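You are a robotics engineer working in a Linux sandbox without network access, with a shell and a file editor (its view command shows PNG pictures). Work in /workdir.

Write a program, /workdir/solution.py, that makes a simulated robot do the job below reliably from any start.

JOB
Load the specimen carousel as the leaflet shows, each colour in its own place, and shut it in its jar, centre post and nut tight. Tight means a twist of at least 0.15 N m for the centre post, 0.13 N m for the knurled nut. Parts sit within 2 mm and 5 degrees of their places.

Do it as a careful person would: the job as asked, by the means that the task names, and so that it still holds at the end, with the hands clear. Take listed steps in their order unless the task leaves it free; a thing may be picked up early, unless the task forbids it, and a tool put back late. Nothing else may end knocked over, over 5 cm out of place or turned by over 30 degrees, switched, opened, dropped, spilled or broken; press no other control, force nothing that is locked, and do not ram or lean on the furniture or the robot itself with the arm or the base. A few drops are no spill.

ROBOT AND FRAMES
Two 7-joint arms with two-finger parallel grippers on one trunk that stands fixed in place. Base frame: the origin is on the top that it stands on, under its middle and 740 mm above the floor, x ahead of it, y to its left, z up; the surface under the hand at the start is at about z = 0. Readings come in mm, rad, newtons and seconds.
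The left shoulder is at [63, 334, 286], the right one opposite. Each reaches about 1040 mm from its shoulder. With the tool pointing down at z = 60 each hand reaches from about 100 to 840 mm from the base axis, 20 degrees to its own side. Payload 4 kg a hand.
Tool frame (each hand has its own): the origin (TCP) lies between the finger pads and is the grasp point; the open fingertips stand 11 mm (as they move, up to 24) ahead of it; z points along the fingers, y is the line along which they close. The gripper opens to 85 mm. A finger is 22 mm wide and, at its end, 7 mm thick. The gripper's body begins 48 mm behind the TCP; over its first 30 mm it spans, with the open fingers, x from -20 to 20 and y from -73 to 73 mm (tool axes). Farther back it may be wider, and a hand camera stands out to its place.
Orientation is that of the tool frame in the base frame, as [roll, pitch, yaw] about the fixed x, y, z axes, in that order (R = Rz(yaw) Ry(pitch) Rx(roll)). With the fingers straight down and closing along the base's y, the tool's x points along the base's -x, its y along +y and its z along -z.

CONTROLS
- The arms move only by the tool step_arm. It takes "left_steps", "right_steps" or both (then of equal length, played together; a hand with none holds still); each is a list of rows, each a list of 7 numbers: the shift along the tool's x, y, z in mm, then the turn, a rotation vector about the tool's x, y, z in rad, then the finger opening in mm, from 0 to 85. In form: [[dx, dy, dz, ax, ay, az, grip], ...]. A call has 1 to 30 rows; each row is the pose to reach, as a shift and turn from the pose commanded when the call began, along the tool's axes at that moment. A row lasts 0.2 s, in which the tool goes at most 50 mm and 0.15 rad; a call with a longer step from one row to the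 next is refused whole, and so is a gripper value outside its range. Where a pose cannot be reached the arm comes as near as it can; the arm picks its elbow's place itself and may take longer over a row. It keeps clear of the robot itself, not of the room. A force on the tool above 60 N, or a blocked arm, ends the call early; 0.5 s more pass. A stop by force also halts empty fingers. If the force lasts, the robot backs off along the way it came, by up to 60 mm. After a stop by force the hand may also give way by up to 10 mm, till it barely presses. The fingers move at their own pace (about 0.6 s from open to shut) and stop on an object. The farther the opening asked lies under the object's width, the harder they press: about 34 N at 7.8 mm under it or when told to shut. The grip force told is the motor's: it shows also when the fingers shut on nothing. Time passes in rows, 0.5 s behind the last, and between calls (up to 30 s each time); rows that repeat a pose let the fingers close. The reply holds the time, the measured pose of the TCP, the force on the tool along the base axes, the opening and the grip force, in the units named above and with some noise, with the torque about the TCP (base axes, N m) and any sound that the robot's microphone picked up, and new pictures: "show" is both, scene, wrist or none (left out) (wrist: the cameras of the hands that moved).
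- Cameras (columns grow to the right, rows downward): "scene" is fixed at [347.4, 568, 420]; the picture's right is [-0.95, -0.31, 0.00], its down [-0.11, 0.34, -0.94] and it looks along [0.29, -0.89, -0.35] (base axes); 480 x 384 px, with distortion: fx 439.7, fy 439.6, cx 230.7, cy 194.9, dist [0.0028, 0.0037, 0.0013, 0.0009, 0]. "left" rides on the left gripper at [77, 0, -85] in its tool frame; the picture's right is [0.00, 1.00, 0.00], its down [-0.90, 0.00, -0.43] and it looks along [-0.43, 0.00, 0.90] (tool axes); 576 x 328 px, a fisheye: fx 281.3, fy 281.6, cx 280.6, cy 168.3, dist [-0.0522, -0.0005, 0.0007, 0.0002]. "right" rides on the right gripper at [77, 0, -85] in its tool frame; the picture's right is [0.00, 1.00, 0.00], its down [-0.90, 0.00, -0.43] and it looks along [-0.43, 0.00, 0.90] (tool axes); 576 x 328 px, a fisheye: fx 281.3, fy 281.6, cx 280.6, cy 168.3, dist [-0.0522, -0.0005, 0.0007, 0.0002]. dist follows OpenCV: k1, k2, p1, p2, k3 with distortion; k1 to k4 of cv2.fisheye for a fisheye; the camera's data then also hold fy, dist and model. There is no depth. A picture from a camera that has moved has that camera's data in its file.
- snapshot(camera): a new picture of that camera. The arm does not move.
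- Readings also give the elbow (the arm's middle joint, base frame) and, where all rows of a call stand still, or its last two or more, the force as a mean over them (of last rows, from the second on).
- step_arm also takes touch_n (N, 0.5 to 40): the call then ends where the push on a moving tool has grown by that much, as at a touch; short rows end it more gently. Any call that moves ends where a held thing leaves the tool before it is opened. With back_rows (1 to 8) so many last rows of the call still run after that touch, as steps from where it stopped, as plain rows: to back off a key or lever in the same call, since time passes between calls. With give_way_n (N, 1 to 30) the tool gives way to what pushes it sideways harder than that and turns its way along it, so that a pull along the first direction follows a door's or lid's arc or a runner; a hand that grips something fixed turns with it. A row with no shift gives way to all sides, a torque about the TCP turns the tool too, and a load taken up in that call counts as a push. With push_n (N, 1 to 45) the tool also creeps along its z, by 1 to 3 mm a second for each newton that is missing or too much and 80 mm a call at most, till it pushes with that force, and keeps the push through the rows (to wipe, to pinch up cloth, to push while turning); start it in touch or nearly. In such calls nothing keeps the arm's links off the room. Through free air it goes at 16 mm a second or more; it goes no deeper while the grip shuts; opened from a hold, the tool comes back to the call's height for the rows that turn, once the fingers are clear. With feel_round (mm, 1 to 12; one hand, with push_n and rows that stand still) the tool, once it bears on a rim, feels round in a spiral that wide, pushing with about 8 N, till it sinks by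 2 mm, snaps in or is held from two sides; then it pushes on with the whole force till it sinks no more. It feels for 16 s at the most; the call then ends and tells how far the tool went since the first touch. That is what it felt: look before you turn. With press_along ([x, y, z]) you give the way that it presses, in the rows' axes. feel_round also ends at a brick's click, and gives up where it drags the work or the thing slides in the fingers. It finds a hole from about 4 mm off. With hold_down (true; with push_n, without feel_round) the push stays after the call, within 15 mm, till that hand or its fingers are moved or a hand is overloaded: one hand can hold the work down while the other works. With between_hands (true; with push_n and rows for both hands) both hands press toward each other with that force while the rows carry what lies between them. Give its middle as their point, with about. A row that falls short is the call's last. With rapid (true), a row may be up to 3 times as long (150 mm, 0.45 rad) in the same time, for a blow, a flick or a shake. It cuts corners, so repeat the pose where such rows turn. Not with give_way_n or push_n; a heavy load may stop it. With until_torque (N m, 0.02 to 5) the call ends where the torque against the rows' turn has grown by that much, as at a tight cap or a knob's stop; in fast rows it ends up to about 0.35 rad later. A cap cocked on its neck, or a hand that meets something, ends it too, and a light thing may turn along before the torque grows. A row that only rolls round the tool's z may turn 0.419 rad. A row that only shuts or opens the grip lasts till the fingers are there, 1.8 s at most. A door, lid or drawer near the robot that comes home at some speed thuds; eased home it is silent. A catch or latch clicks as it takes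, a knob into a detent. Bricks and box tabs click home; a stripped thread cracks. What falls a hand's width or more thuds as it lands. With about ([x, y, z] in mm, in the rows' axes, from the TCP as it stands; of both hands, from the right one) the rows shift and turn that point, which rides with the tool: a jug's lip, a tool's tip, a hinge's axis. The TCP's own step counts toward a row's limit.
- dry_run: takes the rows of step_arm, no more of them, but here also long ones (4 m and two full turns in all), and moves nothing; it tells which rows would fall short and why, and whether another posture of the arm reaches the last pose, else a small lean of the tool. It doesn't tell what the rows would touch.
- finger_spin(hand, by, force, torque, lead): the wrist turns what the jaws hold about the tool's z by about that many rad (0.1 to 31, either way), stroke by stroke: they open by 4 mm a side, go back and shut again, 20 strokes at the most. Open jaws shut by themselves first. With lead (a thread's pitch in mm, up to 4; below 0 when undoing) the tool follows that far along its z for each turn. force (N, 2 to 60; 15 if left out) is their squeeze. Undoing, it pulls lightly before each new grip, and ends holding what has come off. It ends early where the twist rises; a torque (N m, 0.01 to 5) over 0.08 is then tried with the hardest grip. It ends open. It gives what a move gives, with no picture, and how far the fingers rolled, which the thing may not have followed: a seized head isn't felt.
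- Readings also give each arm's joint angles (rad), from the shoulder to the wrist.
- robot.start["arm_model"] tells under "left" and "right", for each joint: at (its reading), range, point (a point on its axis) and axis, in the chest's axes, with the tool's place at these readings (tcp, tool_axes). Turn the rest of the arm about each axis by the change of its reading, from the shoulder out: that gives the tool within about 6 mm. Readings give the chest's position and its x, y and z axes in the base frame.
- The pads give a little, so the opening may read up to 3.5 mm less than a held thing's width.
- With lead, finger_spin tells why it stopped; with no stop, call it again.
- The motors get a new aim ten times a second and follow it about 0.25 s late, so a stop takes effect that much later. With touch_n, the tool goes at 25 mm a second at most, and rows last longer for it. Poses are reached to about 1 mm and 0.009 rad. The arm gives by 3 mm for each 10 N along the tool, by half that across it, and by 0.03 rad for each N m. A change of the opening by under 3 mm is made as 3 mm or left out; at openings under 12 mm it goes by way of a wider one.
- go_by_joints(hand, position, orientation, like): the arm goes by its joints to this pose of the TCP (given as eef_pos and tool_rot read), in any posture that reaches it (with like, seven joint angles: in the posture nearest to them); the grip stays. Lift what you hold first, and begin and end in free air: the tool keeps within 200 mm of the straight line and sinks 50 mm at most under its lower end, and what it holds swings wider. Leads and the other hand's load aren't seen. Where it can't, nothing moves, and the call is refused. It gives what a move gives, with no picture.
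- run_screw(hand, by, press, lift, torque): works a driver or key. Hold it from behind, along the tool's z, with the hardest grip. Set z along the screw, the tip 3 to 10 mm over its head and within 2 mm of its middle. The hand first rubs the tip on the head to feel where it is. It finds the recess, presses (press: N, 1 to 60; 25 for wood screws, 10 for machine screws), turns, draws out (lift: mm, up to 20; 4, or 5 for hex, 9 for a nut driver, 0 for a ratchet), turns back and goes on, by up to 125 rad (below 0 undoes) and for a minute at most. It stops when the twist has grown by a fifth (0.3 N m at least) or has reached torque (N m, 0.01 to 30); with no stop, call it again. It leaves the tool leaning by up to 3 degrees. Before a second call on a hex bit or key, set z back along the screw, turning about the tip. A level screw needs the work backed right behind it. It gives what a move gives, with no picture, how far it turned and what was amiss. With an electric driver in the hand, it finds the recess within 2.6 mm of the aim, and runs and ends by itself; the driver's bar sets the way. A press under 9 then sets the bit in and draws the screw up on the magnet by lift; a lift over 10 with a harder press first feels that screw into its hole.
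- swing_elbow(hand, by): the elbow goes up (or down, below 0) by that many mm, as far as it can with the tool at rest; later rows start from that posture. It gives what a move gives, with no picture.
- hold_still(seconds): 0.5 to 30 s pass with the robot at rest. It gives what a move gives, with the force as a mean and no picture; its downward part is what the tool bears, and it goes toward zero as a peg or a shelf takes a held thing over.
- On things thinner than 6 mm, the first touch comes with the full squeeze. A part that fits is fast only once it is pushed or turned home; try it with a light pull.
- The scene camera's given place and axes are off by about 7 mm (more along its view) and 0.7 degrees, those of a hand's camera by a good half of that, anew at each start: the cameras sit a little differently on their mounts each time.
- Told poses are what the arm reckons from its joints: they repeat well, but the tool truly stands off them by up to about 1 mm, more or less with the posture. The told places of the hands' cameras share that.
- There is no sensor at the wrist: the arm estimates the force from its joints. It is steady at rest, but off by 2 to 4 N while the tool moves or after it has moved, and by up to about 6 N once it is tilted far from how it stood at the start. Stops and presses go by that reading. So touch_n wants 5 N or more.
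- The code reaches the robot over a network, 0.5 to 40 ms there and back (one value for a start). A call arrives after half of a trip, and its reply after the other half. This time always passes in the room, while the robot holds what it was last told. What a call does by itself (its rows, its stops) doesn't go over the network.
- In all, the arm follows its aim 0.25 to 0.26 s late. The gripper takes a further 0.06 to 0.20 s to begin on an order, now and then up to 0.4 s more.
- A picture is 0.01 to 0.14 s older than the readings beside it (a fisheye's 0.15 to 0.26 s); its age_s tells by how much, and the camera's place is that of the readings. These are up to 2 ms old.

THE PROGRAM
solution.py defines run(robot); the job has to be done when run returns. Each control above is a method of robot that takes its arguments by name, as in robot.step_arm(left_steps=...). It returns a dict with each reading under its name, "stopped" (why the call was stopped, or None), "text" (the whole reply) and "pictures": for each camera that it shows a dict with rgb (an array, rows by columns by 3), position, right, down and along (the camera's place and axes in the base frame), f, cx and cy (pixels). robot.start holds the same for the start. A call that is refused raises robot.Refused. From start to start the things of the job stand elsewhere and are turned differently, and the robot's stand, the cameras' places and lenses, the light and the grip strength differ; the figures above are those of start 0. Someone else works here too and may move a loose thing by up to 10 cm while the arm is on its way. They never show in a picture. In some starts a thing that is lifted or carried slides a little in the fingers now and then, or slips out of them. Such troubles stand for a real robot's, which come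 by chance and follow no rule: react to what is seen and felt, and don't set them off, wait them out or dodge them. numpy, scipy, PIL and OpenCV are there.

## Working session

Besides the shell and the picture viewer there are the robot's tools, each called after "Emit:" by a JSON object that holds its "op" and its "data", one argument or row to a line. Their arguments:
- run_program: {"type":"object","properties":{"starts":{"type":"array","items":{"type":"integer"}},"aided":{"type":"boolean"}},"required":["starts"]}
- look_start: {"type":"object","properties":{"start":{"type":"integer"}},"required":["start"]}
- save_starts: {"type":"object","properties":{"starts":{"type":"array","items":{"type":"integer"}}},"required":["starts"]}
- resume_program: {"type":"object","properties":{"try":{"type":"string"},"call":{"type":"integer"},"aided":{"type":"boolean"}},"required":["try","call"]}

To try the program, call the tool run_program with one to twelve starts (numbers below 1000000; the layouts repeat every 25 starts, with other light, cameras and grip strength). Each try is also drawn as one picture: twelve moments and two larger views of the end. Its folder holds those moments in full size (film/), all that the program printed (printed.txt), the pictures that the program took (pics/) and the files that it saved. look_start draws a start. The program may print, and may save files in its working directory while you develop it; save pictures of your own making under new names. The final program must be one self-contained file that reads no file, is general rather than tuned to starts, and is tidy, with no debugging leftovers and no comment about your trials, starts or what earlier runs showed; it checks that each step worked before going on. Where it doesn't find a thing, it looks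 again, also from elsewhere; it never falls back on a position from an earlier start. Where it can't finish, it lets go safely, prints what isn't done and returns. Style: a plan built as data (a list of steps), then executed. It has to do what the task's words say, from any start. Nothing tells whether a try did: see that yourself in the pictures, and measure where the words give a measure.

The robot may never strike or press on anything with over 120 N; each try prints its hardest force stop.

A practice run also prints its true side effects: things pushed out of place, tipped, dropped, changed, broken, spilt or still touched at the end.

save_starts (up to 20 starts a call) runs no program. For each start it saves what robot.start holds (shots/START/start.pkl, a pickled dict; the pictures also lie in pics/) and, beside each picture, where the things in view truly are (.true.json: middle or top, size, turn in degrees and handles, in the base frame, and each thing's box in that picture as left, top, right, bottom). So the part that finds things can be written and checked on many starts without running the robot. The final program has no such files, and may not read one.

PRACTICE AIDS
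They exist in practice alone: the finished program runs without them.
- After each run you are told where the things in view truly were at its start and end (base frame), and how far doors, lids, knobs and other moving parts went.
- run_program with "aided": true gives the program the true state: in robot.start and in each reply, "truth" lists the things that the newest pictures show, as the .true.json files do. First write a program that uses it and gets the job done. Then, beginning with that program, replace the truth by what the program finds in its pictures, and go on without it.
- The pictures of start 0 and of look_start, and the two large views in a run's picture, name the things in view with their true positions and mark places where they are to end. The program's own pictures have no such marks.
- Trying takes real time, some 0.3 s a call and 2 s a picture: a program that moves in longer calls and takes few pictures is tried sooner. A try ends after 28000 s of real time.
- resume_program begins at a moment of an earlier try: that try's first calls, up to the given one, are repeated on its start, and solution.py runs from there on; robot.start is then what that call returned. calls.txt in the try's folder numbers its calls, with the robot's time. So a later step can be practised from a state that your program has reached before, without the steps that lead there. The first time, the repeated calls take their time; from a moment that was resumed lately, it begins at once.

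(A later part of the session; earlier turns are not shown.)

Emit:
{"op": "run_program", "data": {
  "starts": [213,214,215,216,217,218,219,220,221,222,223,224]
}}

```text
start 213: the program ran to its end; ended at 334 s after 92 calls; force stops 0; side effects: none; picture: runs/010_start213/film.png
truly, at the start (base frame, mm): jar base middle [570.0, -380.0, 28.0], turned 146.0 degrees; carousel plate middle [350.0, -147.0, 12.0], turned 155.0 degrees; small mount middle [852.0, -366.0, 10.0], turned 97.0 degrees; grounding collar middle [945.0, -434.0, 5.0], turned 95.0 degrees; small mount middle [718.0, -274.0, 10.0], turned 157.0 degrees; grounding collar middle [761.0, -301.0, 5.0], turned 140.0 degrees; small mount middle [866.0, -501.0, 10.0], turned 139.0 degrees; grounding collar middle [742.0, -213.0, 5.0], turned 161.0 degrees; pin stub middle [494.0, -82.0, 13.0], turned 132.0 degrees; pin stub middle [530.0, -50.0, 13.0], turned 132.0 degrees; pin stub middle [430.0, -11.0, 13.0], turned 132.0 degrees; pin stub middle [465.0, 21.0, 13.0], turned 132.0 degrees; pin stub middle [595.0, -121.0, 13.0], turned 132.0 degrees; pin stub middle [527.0, -118.0, 13.0], turned 132.0 degrees; pin stub middle [498.0, -15.0, 13.0], turned 132.0 degrees; pin stub middle [462.0, -47.0, 13.0], turned 132.0 degrees
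truly, at the end (base frame, mm): jar base middle [569.0, -380.0, 28.0], turned 146.0 degrees; carousel plate middle [568.0, -380.0, 32.0], turned 145.0 degrees; small mount middle [852.0, -366.0, 10.0], turned 97.0 degrees; grounding collar middle [945.0, -434.0, 5.0], turned 95.0 degrees; small mount middle [718.0, -274.0, 10.0], turned 157.0 degrees; grounding collar middle [761.0, -301.0, 5.0], turned 140.0 degrees; small mount middle [866.0, -501.0, 10.0], turned 139.0 degrees; grounding collar middle [742.0, -213.0, 5.0], turned 161.0 degrees; pin stub middle [494.0, -82.0, 13.0], turned 132.0 degrees; pin stub middle [530.0, -50.0, 13.0], turned 132.0 degrees; pin stub middle [430.0, -11.0, 13.0], turned 132.0 degrees; pin stub middle [465.0, 21.0, 13.0], turned 132.0 degrees; pin stub middle [595.0, -121.0, 13.0], turned 132.0 degrees; pin stub middle [527.0, -118.0, 13.0], turned 132.0 degrees; pin stub middle [498.0, -15.0, 13.0], turned 132.0 degrees; pin stub middle [462.0, -47.0, 13.0], turned 132.0 degrees
put the lid in its place: the arm didn't get where it was sent (None)
put the lid in its place: the arm didn't get where it was sent (None)
put the lid in its place: the arm didn't get where it was sent (None)
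put the lid in its place: the arm didn't get where it was sent (None)
put the lid in its place: the arm didn't get where it was sent (None)
Not done: put the lid in its place; screw the knurled nut tight

start 214: the program ran to its end; ended at 307 s after 85 calls; force stops 0; side effects: none; picture: runs/010_start214/film.png
truly, at the start (base frame, mm): jar base middle [576.0, -322.0, 28.0], turned 135.0 degrees; carousel plate middle [324.0, -134.0, 12.0], turned 167.0 degrees; small mount middle [736.0, -391.0, 10.0], turned 126.0 degrees; grounding collar middle [930.0, -473.0, 5.0], turned 146.0 degrees; small mount middle [655.0, -431.0, 10.0], turned 109.0 degrees; grounding collar middle [877.0, -350.0, 5.0], turned 154.0 degrees; small mount middle [902.0, -429.0, 10.0], turned 128.0 degrees; grounding collar middle [788.0, -271.0, 5.0], turned 118.0 degrees; pin stub middle [466.0, -40.0, 13.0], turned 133.0 degrees; pin stub middle [501.0, -7.0, 13.0], turned 133.0 degrees; pin stub middle [400.0, 30.0, 13.0], turned 133.0 degrees; pin stub middle [435.0, 63.0, 13.0], turned 133.0 degrees; pin stub middle [566.0, -78.0, 13.0], turned 133.0 degrees; pin stub middle [499.0, -75.0, 13.0], turned 133.0 degrees; pin stub middle [468.0, 28.0, 13.0], turned 133.0 degrees; pin stub middle [433.0, -5.0, 13.0], turned 133.0 degrees
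truly, at the end (base frame, mm): jar base middle [576.0, -321.0, 28.0], turned 135.0 degrees; carousel plate middle [575.0, -322.0, 32.0], turned 136.0 degrees; small mount middle [736.0, -391.0, 10.0], turned 126.0 degrees; grounding collar middle [930.0, -473.0, 5.0], turned 146.0 degrees; small mount middle [655.0, -431.0, 10.0], turned 109.0 degrees; grounding collar middle [877.0, -350.0, 5.0], turned 154.0 degrees; small mount middle [902.0, -429.0, 10.0], turned 128.0 degrees; grounding collar middle [788.0, -271.0, 5.0], turned 118.0 degrees; pin stub middle [466.0, -40.0, 13.0], turned 133.0 degrees; pin stub middle [501.0, -7.0, 13.0], turned 133.0 degrees; pin stub middle [400.0, 30.0, 13.0], turned 133.0 degrees; pin stub middle [435.0, 63.0, 13.0], turned 133.0 degrees; pin stub middle [566.0, -78.0, 13.0], turned 133.0 degrees; pin stub middle [499.0, -75.0, 13.0], turned 133.0 degrees; pin stub middle [468.0, 28.0, 13.0], turned 133.0 degrees; pin stub middle [433.0, -5.0, 13.0], turned 133.0 degrees
put the lid in its place: the arm didn't get where it was sent (None)
put the lid in its place: the arm didn't get where it was sent (None)
put the lid in its place: the arm didn't get where it was sent (None)
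put the lid in its place: the arm didn't get where it was sent (None)
put the lid in its place: the arm didn't get where it was sent (None)
Not done: put the lid in its place; screw the knurled nut tight

start 215: the program ran to its end; ended at 186 s after 77 calls; force stops 0; side effects: none; picture: runs/010_start215/film.png
truly, at the start (base frame, mm): jar base middle [538.0, -351.0, 28.0], turned 128.0 degrees; carousel plate middle [330.0, -151.0, 12.0], turned 131.0 degrees; small mount middle [843.0, -398.0, 10.0], turned 129.0 degrees; grounding collar middle [921.0, -479.0, 5.0], turned 115.0 degrees; small mount middle [693.0, -402.0, 10.0], turned 152.0 degrees; grounding collar middle [865.0, -347.0, 5.0], turned 155.0 degrees; small mount middle [918.0, -398.0, 10.0], turned 128.0 degrees; grounding collar middle [757.0, -277.0, 5.0], turned 140.0 degrees; pin stub middle [439.0, -39.0, 13.0], turned 115.0 degrees; pin stub middle [482.0, -18.0, 13.0], turned 115.0 degrees; pin stub middle [398.0, 48.0, 13.0], turned 115.0 degrees; pin stub middle [441.0, 68.0, 13.0], turned 115.0 degrees; pin stub middle [523.0, -105.0, 13.0], turned 115.0 degrees; pin stub middle [459.0, -82.0, 13.0], turned 115.0 degrees; pin stub middle [462.0, 25.0, 13.0], turned 115.0 degrees; pin stub middle [418.0, 4.0, 13.0], turned 115.0 degrees
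truly, at the end (base frame, mm): jar base middle [538.0, -351.0, 28.0], turned 128.0 degrees; carousel plate middle [537.0, -351.0, 32.0], turned 128.0 degrees; small mount middle [843.0, -398.0, 10.0], turned 129.0 degrees; grounding collar middle [921.0, -479.0, 5.0], turned 115.0 degrees; small mount middle [693.0, -402.0, 10.0], turned 152.0 degrees; grounding collar middle [865.0, -347.0, 5.0], turned 155.0 degrees; small mount middle [532.0, -317.0, 33.0], turned 146.0 degrees; grounding collar middle [757.0, -277.0, 5.0], turned 140.0 degrees; pin stub middle [439.0, -39.0, 13.0], turned 115.0 degrees; pin stub middle [482.0, -18.0, 13.0], turned 115.0 degrees; pin stub middle [398.0, 48.0, 13.0], turned 115.0 degrees; pin stub middle [441.0, 68.0, 13.0], turned 115.0 degrees; pin stub middle [523.0, -105.0, 13.0], turned 115.0 degrees; pin stub middle [459.0, -82.0, 13.0], turned 115.0 degrees; pin stub middle [462.0, 25.0, 13.0], turned 115.0 degrees; pin stub middle [418.0, 4.0, 13.0], turned 115.0 degrees
put the black mount in its place: the arm didn't get where it was sent (None)
put the black mount in its place: the arm didn't get where it was sent (None)
put the black mount in its place: the arm didn't get where it was sent (None)
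put the black mount in its place: the arm didn't get where it was sent (None)
put the black mount in its place: the arm didn't get where it was sent (None)
Not done: put the black mount in its place; put the red mount in its place; put the green mount in its place; put the black mount's collar in its place; put the red mount's collar in its place; put the green mount's collar in its place

start 216: the program ran to its end; ended at 211 s after 87 calls; force stops 0; side effects: none; picture: runs/010_start216/film.png
truly, at the start (base frame, mm): jar base middle [586.0, -350.0, 28.0], turned 140.0 degrees; carousel plate middle [319.0, -130.0, 12.0], turned 160.0 degrees; small mount middle [825.0, -423.0, 10.0], turned 147.0 degrees; grounding collar middle [941.0, -411.0, 5.0], turned 125.0 degrees; small mount middle [778.0, -275.0, 10.0], turned 132.0 degrees; grounding collar middle [861.0, -364.0, 5.0], turned 151.0 degrees; small mount middle [872.0, -457.0, 10.0], turned 160.0 degrees; grounding collar middle [817.0, -319.0, 5.0], turned 135.0 degrees; pin stub middle [533.0, -80.0, 13.0], turned 142.0 degrees; pin stub middle [562.0, -42.0, 13.0], turned 142.0 degrees; pin stub middle [456.0, -21.0, 13.0], turned 142.0 degrees; pin stub middle [486.0, 17.0, 13.0], turned 142.0 degrees; pin stub middle [638.0, -100.0, 13.0], turned 142.0 degrees; pin stub middle [571.0, -109.0, 13.0], turned 142.0 degrees; pin stub middle [524.0, -12.0, 13.0], turned 142.0 degrees; pin stub middle [494.0, -50.0, 13.0], turned 142.0 degrees
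truly, at the end (base frame, mm): jar base middle [586.0, -350.0, 28.0], turned 140.0 degrees; carousel plate middle [586.0, -350.0, 32.0], turned 141.0 degrees; small mount middle [825.0, -423.0, 10.0], turned 147.0 degrees; grounding collar middle [941.0, -411.0, 5.0], turned 125.0 degrees; small mount middle [778.0, -275.0, 10.0], turned 132.0 degrees; grounding collar middle [861.0, -364.0, 5.0], turned 151.0 degrees; small mount middle [574.0, -319.0, 33.0], turned -178.0 degrees; grounding collar middle [817.0, -319.0, 5.0], turned 135.0 degrees; pin stub middle [533.0, -80.0, 13.0], turned 142.0 degrees; pin stub middle [562.0, -42.0, 13.0], turned 142.0 degrees; pin stub middle [456.0, -21.0, 13.0], turned 142.0 degrees; pin stub middle [486.0, 17.0, 13.0], turned 142.0 degrees; pin stub middle [638.0, -100.0, 13.0], turned 142.0 degrees; pin stub middle [571.0, -109.0, 13.0], turned 142.0 degrees; pin stub middle [524.0, -12.0, 13.0], turned 142.0 degrees; pin stub middle [494.0, -50.0, 13.0], turned 142.0 degrees
put the black mount in its place: the arm didn't get where it was sent (None)
put the black mount in its place: the arm didn't get where it was sent (None)
put the black mount in its place: the arm didn't get where it was sent (None)
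put the black mount in its place: the arm didn't get where it was sent (None)
put the black mount in its place: the arm didn't get where it was sent (None)
Not done: put the black mount in its place; put the red mount in its place; put the green mount in its place; put the black mount's collar in its place; put the red mount's collar in its place; put the green mount's collar in its place

start 217: the program ran to its end; ended at 343 s after 83 calls; force stops 0; side effects: none; picture: runs/010_start217/film.png
truly, at the start (base frame, mm): jar base middle [582.0, -377.0, 28.0], turned 144.0 degrees; carousel plate middle [368.0, -176.0, 12.0], turned 157.0 degrees; small mount middle [822.0, -286.0, 10.0], turned 148.0 degrees; grounding collar middle [942.0, -460.0, 5.0], turned 128.0 degrees; small mount middle [703.0, -292.0, 10.0], turned 139.0 degrees; grounding collar middle [863.0, -354.0, 5.0], turned 127.0 degrees; small mount middle [911.0, -423.0, 10.0], turned 137.0 degrees; grounding collar middle [754.0, -239.0, 5.0], turned 123.0 degrees; pin stub middle [498.0, -68.0, 13.0], turned 140.0 degrees; pin stub middle [529.0, -31.0, 13.0], turned 140.0 degrees; pin stub middle [424.0, -6.0, 13.0], turned 140.0 degrees; pin stub middle [455.0, 31.0, 13.0], turned 140.0 degrees; pin stub middle [602.0, -93.0, 13.0], turned 140.0 degrees; pin stub middle [534.0, -99.0, 13.0], turned 140.0 degrees; pin stub middle [492.0, 0.0, 13.0], turned 140.0 degrees; pin stub middle [461.0, -37.0, 13.0], turned 140.0 degrees
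truly, at the end (base frame, mm): jar base middle [582.0, -377.0, 28.0], turned 144.0 degrees; carousel plate middle [582.0, -377.0, 32.0], turned 144.0 degrees; small mount middle [822.0, -286.0, 10.0], turned 148.0 degrees; grounding collar middle [942.0, -460.0, 5.0], turned 128.0 degrees; small mount middle [703.0, -292.0, 10.0], turned 139.0 degrees; grounding collar middle [863.0, -354.0, 5.0], turned 127.0 degrees; small mount middle [911.0, -423.0, 10.0], turned 137.0 degrees; grounding collar middle [754.0, -239.0, 5.0], turned 123.0 degrees; pin stub middle [498.0, -68.0, 13.0], turned 140.0 degrees; pin stub middle [529.0, -31.0, 13.0], turned 140.0 degrees; pin stub middle [424.0, -6.0, 13.0], turned 140.0 degrees; pin stub middle [455.0, 31.0, 13.0], turned 140.0 degrees; pin stub middle [602.0, -93.0, 13.0], turned 140.0 degrees; pin stub middle [534.0, -99.0, 13.0], turned 140.0 degrees; pin stub middle [492.0, 0.0, 13.0], turned 140.0 degrees; pin stub middle [461.0, -37.0, 13.0], turned 140.0 degrees
put the lid in its place: the arm didn't get where it was sent (None)
put the lid in its place: the arm didn't get where it was sent (None)
put the lid in its place: the arm didn't get where it was sent (None)
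put the lid in its place: the arm didn't get where it was sent (None)
put the lid in its place: the arm didn't get where it was sent (None)
Not done: put the lid in its place; screw the knurled nut tight

start 218: the program ran to its end; ended at 160 s after 69 calls; force stops 0; side effects: none; picture: runs/010_start218/film.png
truly, at the start (base frame, mm): jar base middle [528.0, -326.0, 28.0], turned 131.0 degrees; carousel plate middle [349.0, -160.0, 12.0], turned 170.0 degrees; small mount middle [839.0, -417.0, 10.0], turned 138.0 degrees; grounding collar middle [904.0, -425.0, 5.0], turned 120.0 degrees; small mount middle [742.0, -338.0, 10.0], turned 136.0 degrees; grounding collar middle [860.0, -365.0, 5.0], turned 112.0 degrees; small mount middle [862.0, -551.0, 10.0], turned 150.0 degrees; grounding collar middle [794.0, -302.0, 5.0], turned 108.0 degrees; pin stub middle [509.0, -39.0, 13.0], turned 132.0 degrees; pin stub middle [544.0, -6.0, 13.0], turned 132.0 degrees; pin stub middle [444.0, 32.0, 13.0], turned 132.0 degrees; pin stub middle [479.0, 65.0, 13.0], turned 132.0 degrees; pin stub middle [609.0, -77.0, 13.0], turned 132.0 degrees; pin stub middle [541.0, -74.0, 13.0], turned 132.0 degrees; pin stub middle [512.0, 29.0, 13.0], turned 132.0 degrees; pin stub middle [476.0, -3.0, 13.0], turned 132.0 degrees
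truly, at the end (base frame, mm): jar base middle [528.0, -326.0, 28.0], turned 131.0 degrees; carousel plate middle [527.0, -325.0, 32.0], turned 131.0 degrees; small mount middle [839.0, -417.0, 10.0], turned 138.0 degrees; grounding collar middle [904.0, -425.0, 5.0], turned 120.0 degrees; small mount middle [742.0, -338.0, 10.0], turned 136.0 degrees; grounding collar middle [860.0, -365.0, 5.0], turned 112.0 degrees; small mount middle [862.0, -551.0, 10.0], turned 150.0 degrees; grounding collar middle [794.0, -302.0, 5.0], turned 108.0 degrees; pin stub middle [508.0, -39.0, 13.0], turned 132.0 degrees; pin stub middle [544.0, -6.0, 13.0], turned 132.0 degrees; pin stub middle [444.0, 32.0, 13.0], turned 132.0 degrees; pin stub middle [479.0, 65.0, 13.0], turned 132.0 degrees; pin stub middle [542.0, -261.0, 31.0], turned 96.0 degrees; pin stub middle [541.0, -74.0, 13.0], turned 132.0 degrees; pin stub middle [512.0, 29.0, 13.0], turned 132.0 degrees; pin stub middle [476.0, -3.0, 13.0], turned 132.0 degrees
put the yellow stub in its place: the arm didn't get where it was sent (None)
put the yellow stub in its place: the arm didn't get where it was sent (None)
put the yellow stub in its place: the arm didn't get where it was sent (None)
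put the yellow stub in its place: the arm didn't get where it was sent (None)
put the yellow stub in its place: the arm didn't get where it was sent (None)
Not done: put the yellow stub in its place; put the black stub in its place; put the orange stub in its place; put the blue stub in its place; put the white stub in its place; put the red stub in its place; put the teal stub in its place; put the pink stub in its place; put the green stub in its place; put the purple stub in its place

start 219: the program ran to its end; ended at 348 s after 84 calls; force stops 0; side effects: none; picture: runs/010_start219/film.png
truly, at the start (base frame, mm): jar base middle [572.0, -380.0, 28.0], turned 127.0 degrees; carousel plate middle [379.0, -192.0, 12.0], turned 164.0 degrees; small mount middle [809.0, -400.0, 10.0], turned 119.0 degrees; grounding collar middle [903.0, -530.0, 5.0], turned 146.0 degrees; small mount middle [708.0, -288.0, 10.0], turned 135.0 degrees; grounding collar middle [871.0, -337.0, 5.0], turned 138.0 degrees; small mount middle [868.0, -483.0, 10.0], turned 127.0 degrees; grounding collar middle [785.0, -302.0, 5.0], turned 145.0 degrees; pin stub middle [484.0, -60.0, 13.0], turned 127.0 degrees; pin stub middle [522.0, -31.0, 13.0], turned 127.0 degrees; pin stub middle [426.0, 17.0, 13.0], turned 127.0 degrees; pin stub middle [464.0, 46.0, 13.0], turned 127.0 degrees; pin stub middle [580.0, -107.0, 13.0], turned 127.0 degrees; pin stub middle [513.0, -98.0, 13.0], turned 127.0 degrees; pin stub middle [493.0, 7.0, 13.0], turned 127.0 degrees; pin stub middle [455.0, -22.0, 13.0], turned 127.0 degrees
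truly, at the end (base frame, mm): jar base middle [572.0, -380.0, 28.0], turned 127.0 degrees; carousel plate middle [571.0, -380.0, 32.0], turned 127.0 degrees; small mount middle [809.0, -400.0, 10.0], turned 119.0 degrees; grounding collar middle [903.0, -530.0, 5.0], turned 146.0 degrees; small mount middle [708.0, -288.0, 10.0], turned 135.0 degrees; grounding collar middle [871.0, -337.0, 5.0], turned 138.0 degrees; small mount middle [868.0, -483.0, 10.0], turned 127.0 degrees; grounding collar middle [785.0, -302.0, 5.0], turned 145.0 degrees; pin stub middle [484.0, -60.0, 13.0], turned 127.0 degrees; pin stub middle [522.0, -31.0, 13.0], turned 127.0 degrees; pin stub middle [426.0, 17.0, 13.0], turned 127.0 degrees; pin stub middle [464.0, 46.0, 13.0], turned 127.0 degrees; pin stub middle [580.0, -107.0, 13.0], turned 127.0 degrees; pin stub middle [513.0, -98.0, 13.0], turned 127.0 degrees; pin stub middle [493.0, 7.0, 13.0], turned 127.0 degrees; pin stub middle [455.0, -22.0, 13.0], turned 127.0 degrees
put the lid in its place: the arm didn't get where it was sent (None)
put the lid in its place: the arm didn't get where it was sent (None)
put the lid in its place: the arm didn't get where it was sent (None)
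put the lid in its place: the arm didn't get where it was sent (None)
put the lid in its place: the arm didn't get where it was sent (None)
Not done: put the lid in its place; screw the knurled nut tight

start 220: the program ran to its end; ended at 341 s after 86 calls; force stops 0; side effects: none; picture: runs/010_start220/film.png
truly, at the start (base frame, mm): jar base middle [571.0, -375.0, 28.0], turned 148.0 degrees; carousel plate middle [319.0, -117.0, 12.0], turned 160.0 degrees; small mount middle [802.0, -315.0, 10.0], turned 142.0 degrees; grounding collar middle [947.0, -419.0, 5.0], turned 157.0 degrees; small mount middle [751.0, -350.0, 10.0], turned 118.0 degrees; grounding collar middle [878.0, -378.0, 5.0], turned 149.0 degrees; small mount middle [892.0, -445.0, 10.0], turned 130.0 degrees; grounding collar middle [796.0, -250.0, 5.0], turned 128.0 degrees; pin stub middle [541.0, -71.0, 13.0], turned 134.0 degrees; pin stub middle [575.0, -37.0, 13.0], turned 134.0 degrees; pin stub middle [474.0, -2.0, 13.0], turned 134.0 degrees; pin stub middle [508.0, 32.0, 13.0], turned 134.0 degrees; pin stub middle [642.0, -106.0, 13.0], turned 134.0 degrees; pin stub middle [574.0, -105.0, 13.0], turned 134.0 degrees; pin stub middle [542.0, -3.0, 13.0], turned 134.0 degrees; pin stub middle [507.0, -36.0, 13.0], turned 134.0 degrees
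truly, at the end (base frame, mm): jar base middle [571.0, -375.0, 28.0], turned 148.0 degrees; carousel plate middle [571.0, -374.0, 32.0], turned 148.0 degrees; small mount middle [802.0, -315.0, 10.0], turned 142.0 degrees; grounding collar middle [947.0, -419.0, 5.0], turned 157.0 degrees; small mount middle [751.0, -350.0, 10.0], turned 118.0 degrees; grounding collar middle [878.0, -378.0, 5.0], turned 149.0 degrees; small mount middle [892.0, -445.0, 10.0], turned 130.0 degrees; grounding collar middle [796.0, -250.0, 5.0], turned 128.0 degrees; pin stub middle [541.0, -71.0, 13.0], turned 134.0 degrees; pin stub middle [575.0, -37.0, 13.0], turned 134.0 degrees; pin stub middle [474.0, -2.0, 13.0], turned 134.0 degrees; pin stub middle [508.0, 32.0, 13.0], turned 134.0 degrees; pin stub middle [642.0, -106.0, 13.0], turned 134.0 degrees; pin stub middle [574.0, -105.0, 13.0], turned 134.0 degrees; pin stub middle [542.0, -3.0, 13.0], turned 134.0 degrees; pin stub middle [507.0, -36.0, 13.0], turned 134.0 degrees
put the plate in its place: the plate slipped out of the fingers
put the lid in its place: the lid slipped out of the fingers
put the lid in its place: the arm didn't get where it was sent (None)
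put the lid in its place: the arm didn't get where it was sent (None)
put the lid in its place: the arm didn't get where it was sent (None)
put the lid in its place: the arm didn't get where it was sent (None)
Not done: put the lid in its place; screw the knurled nut tight

start 221: the program ran to its end; ended at 167 s after 76 calls; force stops 0; side effects: none; picture: runs/010_start221/film.png
truly, at the start (base frame, mm): jar base middle [556.0, -365.0, 28.0], turned 134.0 degrees; carousel plate middle [318.0, -123.0, 12.0], turned 160.0 degrees; small mount middle [850.0, -317.0, 10.0], turned 146.0 degrees; grounding collar middle [911.0, -482.0, 5.0], turned 169.0 degrees; small mount middle [706.0, -400.0, 10.0], turned 125.0 degrees; grounding collar middle [865.0, -375.0, 5.0], turned 162.0 degrees; small mount middle [923.0, -391.0, 10.0], turned 131.0 degrees; grounding collar middle [794.0, -278.0, 5.0], turned 160.0 degrees; pin stub middle [525.0, -63.0, 13.0], turned 131.0 degrees; pin stub middle [561.0, -32.0, 13.0], turned 131.0 degrees; pin stub middle [462.0, 9.0, 13.0], turned 131.0 degrees; pin stub middle [498.0, 41.0, 13.0], turned 131.0 degrees; pin stub middle [625.0, -104.0, 13.0], turned 131.0 degrees; pin stub middle [557.0, -99.0, 13.0], turned 131.0 degrees; pin stub middle [530.0, 5.0, 13.0], turned 131.0 degrees; pin stub middle [494.0, -27.0, 13.0], turned 131.0 degrees
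truly, at the end (base frame, mm): jar base middle [556.0, -365.0, 28.0], turned 134.0 degrees; carousel plate middle [556.0, -364.0, 32.0], turned 134.0 degrees; small mount middle [850.0, -317.0, 10.0], turned 146.0 degrees; grounding collar middle [911.0, -482.0, 5.0], turned 169.0 degrees; small mount middle [706.0, -400.0, 10.0], turned 125.0 degrees; grounding collar middle [865.0, -375.0, 5.0], turned 162.0 degrees; small mount middle [548.0, -331.0, 33.0], turned 106.0 degrees; grounding collar middle [794.0, -278.0, 5.0], turned 160.0 degrees; pin stub middle [525.0, -63.0, 13.0], turned 131.0 degrees; pin stub middle [561.0, -32.0, 13.0], turned 131.0 degrees; pin stub middle [462.0, 9.0, 13.0], turned 131.0 degrees; pin stub middle [498.0, 41.0, 13.0], turned 131.0 degrees; pin stub middle [625.0, -104.0, 13.0], turned 131.0 degrees; pin stub middle [557.0, -99.0, 13.0], turned 131.0 degrees; pin stub middle [530.0, 5.0, 13.0], turned 131.0 degrees; pin stub middle [494.0, -27.0, 13.0], turned 131.0 degrees
put the black mount in its place: the arm didn't get where it was sent (None)
put the black mount in its place: the arm didn't get where it was sent (None)
put the black mount in its place: the arm didn't get where it was sent (None)
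put the black mount in its place: the arm didn't get where it was sent (None)
put the black mount in its place: the arm didn't get where it was sent (None)
Not done: put the black mount in its place; put the red mount in its place; put the green mount in its place; put the black mount's collar in its place; put the red mount's collar in its place; put the green mount's collar in its place

start 222: the program ran to its end; ended at 167 s after 76 calls; force stops 0; side effects: none; picture: runs/010_start222/film.png
truly, at the start (base frame, mm): jar base middle [558.0, -361.0, 28.0], turned 135.0 degrees; carousel plate middle [311.0, -133.0, 12.0], turned 150.0 degrees; small mount middle [693.0, -442.0, 10.0], turned 107.0 degrees; grounding collar middle [921.0, -401.0, 5.0], turned 154.0 degrees; small mount middle [741.0, -401.0, 10.0], turned 152.0 degrees; grounding collar middle [787.0, -269.0, 5.0], turned 157.0 degrees; small mount middle [782.0, -345.0, 10.0], turned 104.0 degrees; grounding collar middle [674.0, -296.0, 5.0], turned 130.0 degrees; pin stub middle [512.0, -64.0, 13.0], turned 125.0 degrees; pin stub middle [552.0, -36.0, 13.0], turned 125.0 degrees; pin stub middle [457.0, 15.0, 13.0], turned 125.0 degrees; pin stub middle [496.0, 42.0, 13.0], turned 125.0 degrees; pin stub middle [607.0, -114.0, 13.0], turned 125.0 degrees; pin stub middle [540.0, -103.0, 13.0], turned 125.0 degrees; pin stub middle [524.0, 3.0, 13.0], turned 125.0 degrees; pin stub middle [485.0, -25.0, 13.0], turned 125.0 degrees
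truly, at the end (base frame, mm): jar base middle [558.0, -361.0, 28.0], turned 135.0 degrees; carousel plate middle [558.0, -361.0, 32.0], turned 135.0 degrees; small mount middle [693.0, -442.0, 10.0], turned 107.0 degrees; grounding collar middle [921.0, -401.0, 5.0], turned 154.0 degrees; small mount middle [741.0, -401.0, 10.0], turned 152.0 degrees; grounding collar middle [787.0, -269.0, 5.0], turned 157.0 degrees; small mount middle [549.0, -328.0, 33.0], turned 62.0 degrees; grounding collar middle [674.0, -296.0, 5.0], turned 130.0 degrees; pin stub middle [512.0, -64.0, 13.0], turned 125.0 degrees; pin stub middle [552.0, -36.0, 13.0], turned 125.0 degrees; pin stub middle [457.0, 15.0, 13.0], turned 125.0 degrees; pin stub middle [496.0, 42.0, 13.0], turned 125.0 degrees; pin stub middle [607.0, -114.0, 13.0], turned 125.0 degrees; pin stub middle [540.0, -103.0, 13.0], turned 125.0 degrees; pin stub middle [524.0, 3.0, 13.0], turned 125.0 degrees; pin stub middle [485.0, -25.0, 13.0], turned 125.0 degrees
put the black mount in its place: the arm didn't get where it was sent (None)
put the black mount in its place: the arm didn't get where it was sent (None)
put the black mount in its place: the arm didn't get where it was sent (None)
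put the black mount in its place: the arm didn't get where it was sent (None)
put the black mount in its place: the arm didn't get where it was sent (None)
Not done: put the black mount in its place; put the red mount in its place; put the green mount in its place; put the black mount's collar in its place; put the red mount's collar in its place; put the green mount's collar in its place

start 223: the program ran to its end; ended at 154 s after 69 calls; force stops 0; side effects: none; picture: runs/010_start223/film.png
truly, at the start (base frame, mm): jar base middle [564.0, -360.0, 28.0], turned 120.0 degrees; carousel plate middle [347.0, -132.0, 12.0], turned 138.0 degrees; small mount middle [842.0, -391.0, 10.0], turned 146.0 degrees; grounding collar middle [933.0, -401.0, 5.0], turned 156.0 degrees; small mount middle [770.0, -309.0, 10.0], turned 125.0 degrees; grounding collar middle [902.0, -359.0, 5.0], turned 138.0 degrees; small mount middle [885.0, -495.0, 10.0], turned 117.0 degrees; grounding collar middle [750.0, -242.0, 5.0], turned 152.0 degrees; pin stub middle [511.0, -60.0, 13.0], turned 135.0 degrees; pin stub middle [545.0, -26.0, 13.0], turned 135.0 degrees; pin stub middle [443.0, 8.0, 13.0], turned 135.0 degrees; pin stub middle [477.0, 42.0, 13.0], turned 135.0 degrees; pin stub middle [613.0, -93.0, 13.0], turned 135.0 degrees; pin stub middle [545.0, -93.0, 13.0], turned 135.0 degrees; pin stub middle [511.0, 8.0, 13.0], turned 135.0 degrees; pin stub middle [477.0, -26.0, 13.0], turned 135.0 degrees
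truly, at the end (base frame, mm): jar base middle [564.0, -360.0, 28.0], turned 120.0 degrees; carousel plate middle [564.0, -359.0, 32.0], turned 120.0 degrees; small mount middle [842.0, -391.0, 10.0], turned 146.0 degrees; grounding collar middle [933.0, -401.0, 5.0], turned 156.0 degrees; small mount middle [770.0, -309.0, 10.0], turned 125.0 degrees; grounding collar middle [902.0, -359.0, 5.0], turned 138.0 degrees; small mount middle [885.0, -495.0, 10.0], turned 117.0 degrees; grounding collar middle [750.0, -242.0, 5.0], turned 152.0 degrees; pin stub middle [511.0, -60.0, 13.0], turned 135.0 degrees; pin stub middle [545.0, -26.0, 13.0], turned 135.0 degrees; pin stub middle [443.0, 8.0, 13.0], turned 135.0 degrees; pin stub middle [477.0, 42.0, 13.0], turned 135.0 degrees; pin stub middle [591.0, -299.0, 31.0], turned 100.0 degrees; pin stub middle [545.0, -93.0, 13.0], turned 135.0 degrees; pin stub middle [511.0, 8.0, 13.0], turned 135.0 degrees; pin stub middle [477.0, -26.0, 13.0], turned 135.0 degrees
put the yellow stub in its place: the arm didn't get where it was sent (None)
put the yellow stub in its place: the arm didn't get where it was sent (None)
put the yellow stub in its place: the arm didn't get where it was sent (None)
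put the yellow stub in its place: the arm didn't get where it was sent (None)
put the yellow stub in its place: the arm didn't get where it was sent (None)
Not done: put the yellow stub in its place; put the black stub in its place; put the orange stub in its place; put the blue stub in its place; put the white stub in its place; put the red stub in its place; put the teal stub in its place; put the pink stub in its place; put the green stub in its place; put the purple stub in its place

start 224: the program ran to its end; ended at 185 s after 77 calls; force stops 0; side effects: none; picture: runs/010_start224/film.png
truly, at the start (base frame, mm): jar base middle [560.0, -356.0, 28.0], turned 128.0 degrees; carousel plate middle [305.0, -151.0, 12.0], turned 131.0 degrees; small mount middle [801.0, -404.0, 10.0], turned 133.0 degrees; grounding collar middle [904.0, -541.0, 5.0], turned 117.0 degrees; small mount middle [780.0, -250.0, 10.0], turned 150.0 degrees; grounding collar middle [754.0, -300.0, 5.0], turned 114.0 degrees; small mount middle [907.0, -401.0, 10.0], turned 116.0 degrees; grounding collar middle [858.0, -369.0, 5.0], turned 122.0 degrees; pin stub middle [473.0, -73.0, 13.0], turned 132.0 degrees; pin stub middle [509.0, -41.0, 13.0], turned 132.0 degrees; pin stub middle [409.0, -1.0, 13.0], turned 132.0 degrees; pin stub middle [445.0, 31.0, 13.0], turned 132.0 degrees; pin stub middle [573.0, -112.0, 13.0], turned 132.0 degrees; pin stub middle [505.0, -108.0, 13.0], turned 132.0 degrees; pin stub middle [477.0, -5.0, 13.0], turned 132.0 degrees; pin stub middle [441.0, -37.0, 13.0], turned 132.0 degrees
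truly, at the end (base frame, mm): jar base middle [560.0, -356.0, 28.0], turned 128.0 degrees; carousel plate middle [560.0, -357.0, 32.0], turned 129.0 degrees; small mount middle [801.0, -404.0, 10.0], turned 133.0 degrees; grounding collar middle [904.0, -541.0, 5.0], turned 117.0 degrees; small mount middle [780.0, -250.0, 10.0], turned 150.0 degrees; grounding collar middle [754.0, -300.0, 5.0], turned 114.0 degrees; small mount middle [555.0, -323.0, 33.0], turned 95.0 degrees; grounding collar middle [858.0, -369.0, 5.0], turned 122.0 degrees; pin stub middle [473.0, -73.0, 13.0], turned 132.0 degrees; pin stub middle [509.0, -41.0, 13.0], turned 132.0 degrees; pin stub middle [409.0, -1.0, 13.0], turned 132.0 degrees; pin stub middle [445.0, 31.0, 13.0], turned 132.0 degrees; pin stub middle [573.0, -112.0, 13.0], turned 132.0 degrees; pin stub middle [505.0, -108.0, 13.0], turned 132.0 degrees; pin stub middle [477.0, -5.0, 13.0], turned 132.0 degrees; pin stub middle [441.0, -37.0, 13.0], turned 132.0 degrees
put the black mount in its place: the arm didn't get where it was sent (None)
put the black mount in its place: the arm didn't get where it was sent (None)
put the black mount in its place: the arm didn't get where it was sent (None)
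put the black mount in its place: the arm didn't get where it was sent (None)
put the black mount in its place: the arm didn't get where it was sent (None)
Not done: put the black mount in its place; put the red mount in its place; put the green mount in its place; put the black mount's collar in its place; put the red mount's collar in its place; put the green mount's collar in its place
```

```bash
cd /workdir; grep -v "spot" runs/010_start218/log.txt | cut -c1-250 | sed -n 1,52p
```

```text
[0] === STEP move the left hand aside
[9]   #1 step[0] {} t=3.2 p=[422.5, -342.5, 319.8] rot=[3.14, 0.0, 3.14] F=[0.0, -0.2, -0.1] Tz=-0.04 w=85.3/0 q=[-1.   0.6 -1.6  1.6  0.6  1.6  2.5] 
[9] === STEP find the parts
[12]   #2 step[3] {} t=4.3 p=[422.3, -342.8, 400.4] rot=[3.138, 0.002, 3.14] F=[1.0, 0.8, -0.7] Tz=0.06 w=85.3/0 q=[-1.   0.6 -1.7  1.4  0.6  1.8  2.6] 
[37]   #3 go_b[0] {} t=14.4 p=[406.5, -171.1, 340.1] rot=[3.141, -0.445, 0.0] F=[1.3, -0.2, -0.1] Tz=-0.02 w=85.3/0 q=[ 0.2 -0.1 -0.4  1.9  0.3  0.9 -0.7] 
[43]   #4 step[2] {'show': 'wrist'} t=15.4 p=[407.0, -170.2, 340.1] rot=[-3.141, -0.445, 0.0] F=[1.4, -0.3, 0.2] Tz=-0.09 w=85.3/0 q=[ 0.2 -0.1 -0.4  1.9  0.3  0.9 -0.7] 
[50]   #5 step[7] {'show': 'wrist'} t=17.5 p=[486.5, -39.7, 189.5] rot=[3.14, -0.445, 0.0] F=[-0.1, -0.8, -0.2] Tz=0.14 w=85.3/0 q=[ 0.6  0.4 -0.3  1.8  0.7  0.7 -1.3] 
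[58]   #6 step[10] {'show': 'wrist'} t=20.0 p=[626.9, -360.1, 269.9] rot=[-3.14, -0.445, -0.002] F=[0.4, 0.7, 0.5] Tz=-0.14 w=85.3/0 q=[-0.4  0.4 -0.5  1.6  0.3  0.7 -0.2] 
[67]   #7 step[7] {'show': 'wrist'} t=22.1 p=[846.9, -399.7, 209.8] rot=[-3.142, -0.445, 0.0] F=[1.8, 1.2, -0.5] Tz=-0.19 w=85.3/0 q=[-0.2  1.  -0.4  0.7  0.4  1.  -0. ] 
[67] seal [ 526.  -316.5    0. ] 0.9976226
[81]   #8 step[17] {'show': 'wrist'} t=26.8 p=[525.5, -316.2, 99.3] rot=[-3.141, 0.002, -1.4] F=[1.2, 0.2, 1.0] Tz=-0.09 w=85.3/0 q=[-0.   0.6 -0.1  1.7  0.1  0.8 -1.5] 
[92]   #9 step[14] {'show': 'wrist'} t=30.1 p=[526.3, -316.1, 99.9] rot=[3.14, 0.0, 0.0] F=[1.2, 1.3, 0.5] Tz=0.04 w=85.3/0 q=[-0.3  0.7 -0.5  1.7  0.4  0.8 -0.4] 
[103]   #10 step[14] {'show': 'wrist'} t=33.5 p=[526.2, -315.4, 100.0] rot=[-3.138, -0.002, 1.398] F=[-0.3, 0.8, -0.6] Tz=0.16 w=85.3/0 q=[-0.5  0.8 -0.8  1.7  0.7  1.   0.8] 
[104] calibrated [ 527.54 -325.68    0.  ] 0.9655172413793104 [ 78.07   3.97 -84.91] [170. 173. 175.]
[130] === STEP put the plate in its place
[179]   #11 step[11] {'show': 'wrist'} t=53.6 p=[348.0, -159.5, 80.9] rot=[-3.142, -0.002, 0.534] F=[1.4, 0.4, 1.3] Tz=0.01 w=33.6/0 q=[ 0.1  0.5 -0.6  2.2  0.5  0.6 -0.5] 
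[179] measure plate shift [ 0.65 -0.06  0.  ] share 1.00 paint 1.00
[186]   #12 step[5] {'show': 'wrist'} t=55.2 p=[349.2, -159.5, 81.6] rot=[-3.142, -0.002, 0.536] F=[1.6, 0.1, 0.6] Tz=0.07 w=33.6/0 q=[ 0.1  0.5 -0.6  2.2  0.5  0.6 -0.5] 
[186] measure plate shift [-0.44 -0.08  0.  ] share 1.00 paint 1.00
[194]   #13 step[10] {'touch_n': 8} t=57.8 p=[348.0, -159.6, 35.6] rot=[-3.142, -0.002, 0.536] F=[1.7, 1.1, 1.6] Tz=0.02 w=33.6/0 q=[ 0.2  0.6 -0.4  2.2  0.6  0.4 -0.6] 
[199]   #14 step[1] {} t=59.0 p=[349.1, -160.3, 35.6] rot=[-3.142, -0.002, 0.536] F=[2.0, 0.7, 1.7] Tz=-0.10 w=21.5/34 q=[ 0.2  0.6 -0.4  2.2  0.6  0.4 -0.6] 
[221]   #15 step[15] {'show': 'wrist'} t=62.5 p=[528.0, -325.5, 102.4] rot=[3.141, 0.0, -0.152] F=[1.0, 1.1, -5.3] Tz=0.03 w=21.5/34 q=[-0.3  0.7 -0.4  1.7  0.4  0.8 -0.5] 
[221] hold plate [-0.37  0.   35.6 ] shift [-0.22  0.29 -0.  ] 0.83 free [-0.2   0.27  0.02] [-0.06  0.05  0.  ] 0.85
[221] carousel [ 527.41 -325.55    0.  ] 41.1 shift [-0.13  0.13  0.  ] share 0.88
[247]   #16 step[21] {'touch_n': 7} t=67.6 p=[527.8, -325.0, 55.9] rot=[3.141, 0.0, -0.152] F=[1.0, 1.0, -6.3] Tz=0.02 w=21.5/34 q=[-0.2  0.7 -0.4  1.8  0.4  0.7 -0.5] stopped in row 21 (right hand): the force on the tool changed by as much as was as
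[247] lower [-0.01  0.56  0.3 ]
[253]   #17 step[1] {} t=69.0 p=[527.8, -325.0, 55.9] rot=[3.141, 0.0, -0.15] F=[0.9, 1.6, -1.4] Tz=0.06 w=30.4/0 q=[-0.2  0.7 -0.4  1.8  0.4  0.7 -0.5] 
[257]   #18 step[4] {'show': 'wrist'} t=70.4 p=[527.9, -325.1, 100.4] rot=[3.141, -0.002, -0.152] F=[0.8, 0.1, -0.8] Tz=-0.07 w=30.4/0 q=[-0.3  0.7 -0.4  1.7  0.3  0.8 -0.5] 
[257] carousel [ 527.7  -325.47    0.05] 40.5 shift [0.29 0.08 0.05] share 0.99
[257] measure plate shift [0.06 0.07 0.  ] share 1.00 paint 1.00
[257] === STEP put the yellow stub in its place
[267]   #19 step[11] {'show': 'wrist'} t=73.4 p=[608.8, -77.1, 83.0] rot=[3.142, 0.0, 0.785] F=[0.0, 0.1, -1.0] Tz=0.02 w=30.4/0 q=[ 0.2  1.  -0.6  1.2  0.6  1.1  0. ] 
[267] measure yellow stub shift [-0.52 -0.14  0.  ] share 0.96 paint 1.00
[274]   #20 step[10] {'touch_n': 8} t=76.0 p=[608.3, -77.3, 37.9] rot=[3.142, 0.0, 0.784] F=[0.9, -0.2, 1.9] Tz=-0.06 w=30.4/0 q=[ 0.2  1.  -0.6  1.2  0.6  1.1 -0. ] 
[277]   #21 step[1] {} t=76.9 p=[608.3, -77.3, 37.8] rot=[3.142, 0.0, 0.784] F=[0.9, -0.2, 1.9] Tz=-0.06 w=18.0/34 q=[ 0.2  1.  -0.6  1.2  0.6  1.1 -0. ] 
[291]   #22 step[12] {'show': 'wrist'} t=79.9 p=[543.4, -260.9, 75.2] rot=[-3.14, 0.0, 0.15] F=[1.6, 0.7, 0.6] Tz=0.09 w=18.0/34 q=[-0.2  0.8 -0.5  1.7  0.4  0.8 -0.4] 
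[291] hold yellow stub [-0.41  0.   25.8 ] shift [0.47 0.18 0.  ] 0.67 free [-1.11  0.2   1.47] [ 0.05 -2.94 -0.  ] 0.77
[291] carousel [ 527.78 -325.38   -0.06] 40.5 shift [ 0.08  0.09 -0.11] share 1.00
[304]   #23 step[10] {'touch_n': 7} t=82.7 p=[543.3, -260.7, 55.7] rot=[-3.14, 0.0, 0.15] F=[1.7, -1.3, 1.4] Tz=0.08 w=18.0/34 q=[-0.1  0.8 -0.4  1.7  0.4  0.8 -0.4] stopped in row 10 (right hand): the force on the tool changed by as much as was aske
[304] lower [ 0.09  0.67 -0.04]
[316]   #24 step[8] {'push_n': 15} t=84.8 p=[543.3, -260.7, 55.6] rot=[-3.141, -0.002, 0.15] F=[-2.5, -2.4, 14.9] Tz=0.07 w=18.0/33 q=[-0.1  0.8 -0.4  1.7  0.4  0.8 -0.4] 
[316] pressed [ 0.09  0.67 -0.14]
[320]   #25 step[1] {} t=85.5 p=[543.4, -260.7, 55.6] rot=[-3.141, -0.002, 0.15] F=[-2.1, -2.1, 13.0] Tz=0.10 w=18.0/34 q=[-0.1  0.8 -0.4  1.7  0.4  0.8 -0.4] 
[327]   #26 step[1] {} t=86.9 p=[543.3, -260.7, 55.6] rot=[-3.14, 0.0, 0.148] F=[1.7, -0.8, 0.8] Tz=0.12 w=26.4/0 q=[-0.1  0.8 -0.4  1.7  0.4  0.8 -0.4] 
[333]   #27 step[4] {'show': 'wrist'} t=88.2 p=[543.1, -261.3, 94.8] rot=[-3.14, -0.002, 0.148] F=[0.7, 0.7, -0.7] Tz=0.01 w=26.4/0 q=[-0.2  0.7 -0.5  1.6  0.4  0.9 -0.3] 
[333] TROUBLE the arm didn't get where it was sent (None)
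[337]   #28 step[3] {} t=89.4 p=[543.8, -261.0, 134.9] rot=[-3.14, -0.002, 0.148] F=[0.6, 0.3, 0.1] Tz=-0.06 w=26.4/0 q=[-0.2  0.7 -0.5  1.6  0.4  1.  -0.3] 
[337] === STEP put the yellow stub in its place
[343]   #29 step[5] {'show': 'wrist'} t=91.0 p=[542.9, -260.4, 100.7] rot=[-3.14, 0.0, 0.148] F=[0.7, 0.1, 0.1] Tz=0.00 w=30.4/0 q=[-0.2  0.7 -0.5  1.6  0.4  0.9 -0.3] 
[343] measure yellow stub shift [-0.36  0.46  0.  ] share 0.78 paint 1.00
[350]   #30 step[10] {'touch_n': 8} t=93.6 p=[543.0, -260.6, 55.0] rot=[-3.14, 0.0, 0.15] F=[1.6, 0.9, 1.9] Tz=0.00 w=30.4/0 q=[-0.1  0.8 -0.4  1.7  0.4  0.8 -0.3] 
[355]   #31 step[1] {} t=94.7 p=[543.2, -260.8, 56.3] rot=[-3.14, -0.001, 0.139] F=[0.2, -0.5, 3.4] Tz=0.03 w=18.0/34 q=[-0.1  0.8 -0.4  1.7  0.4  0.8 -0.4] 
```

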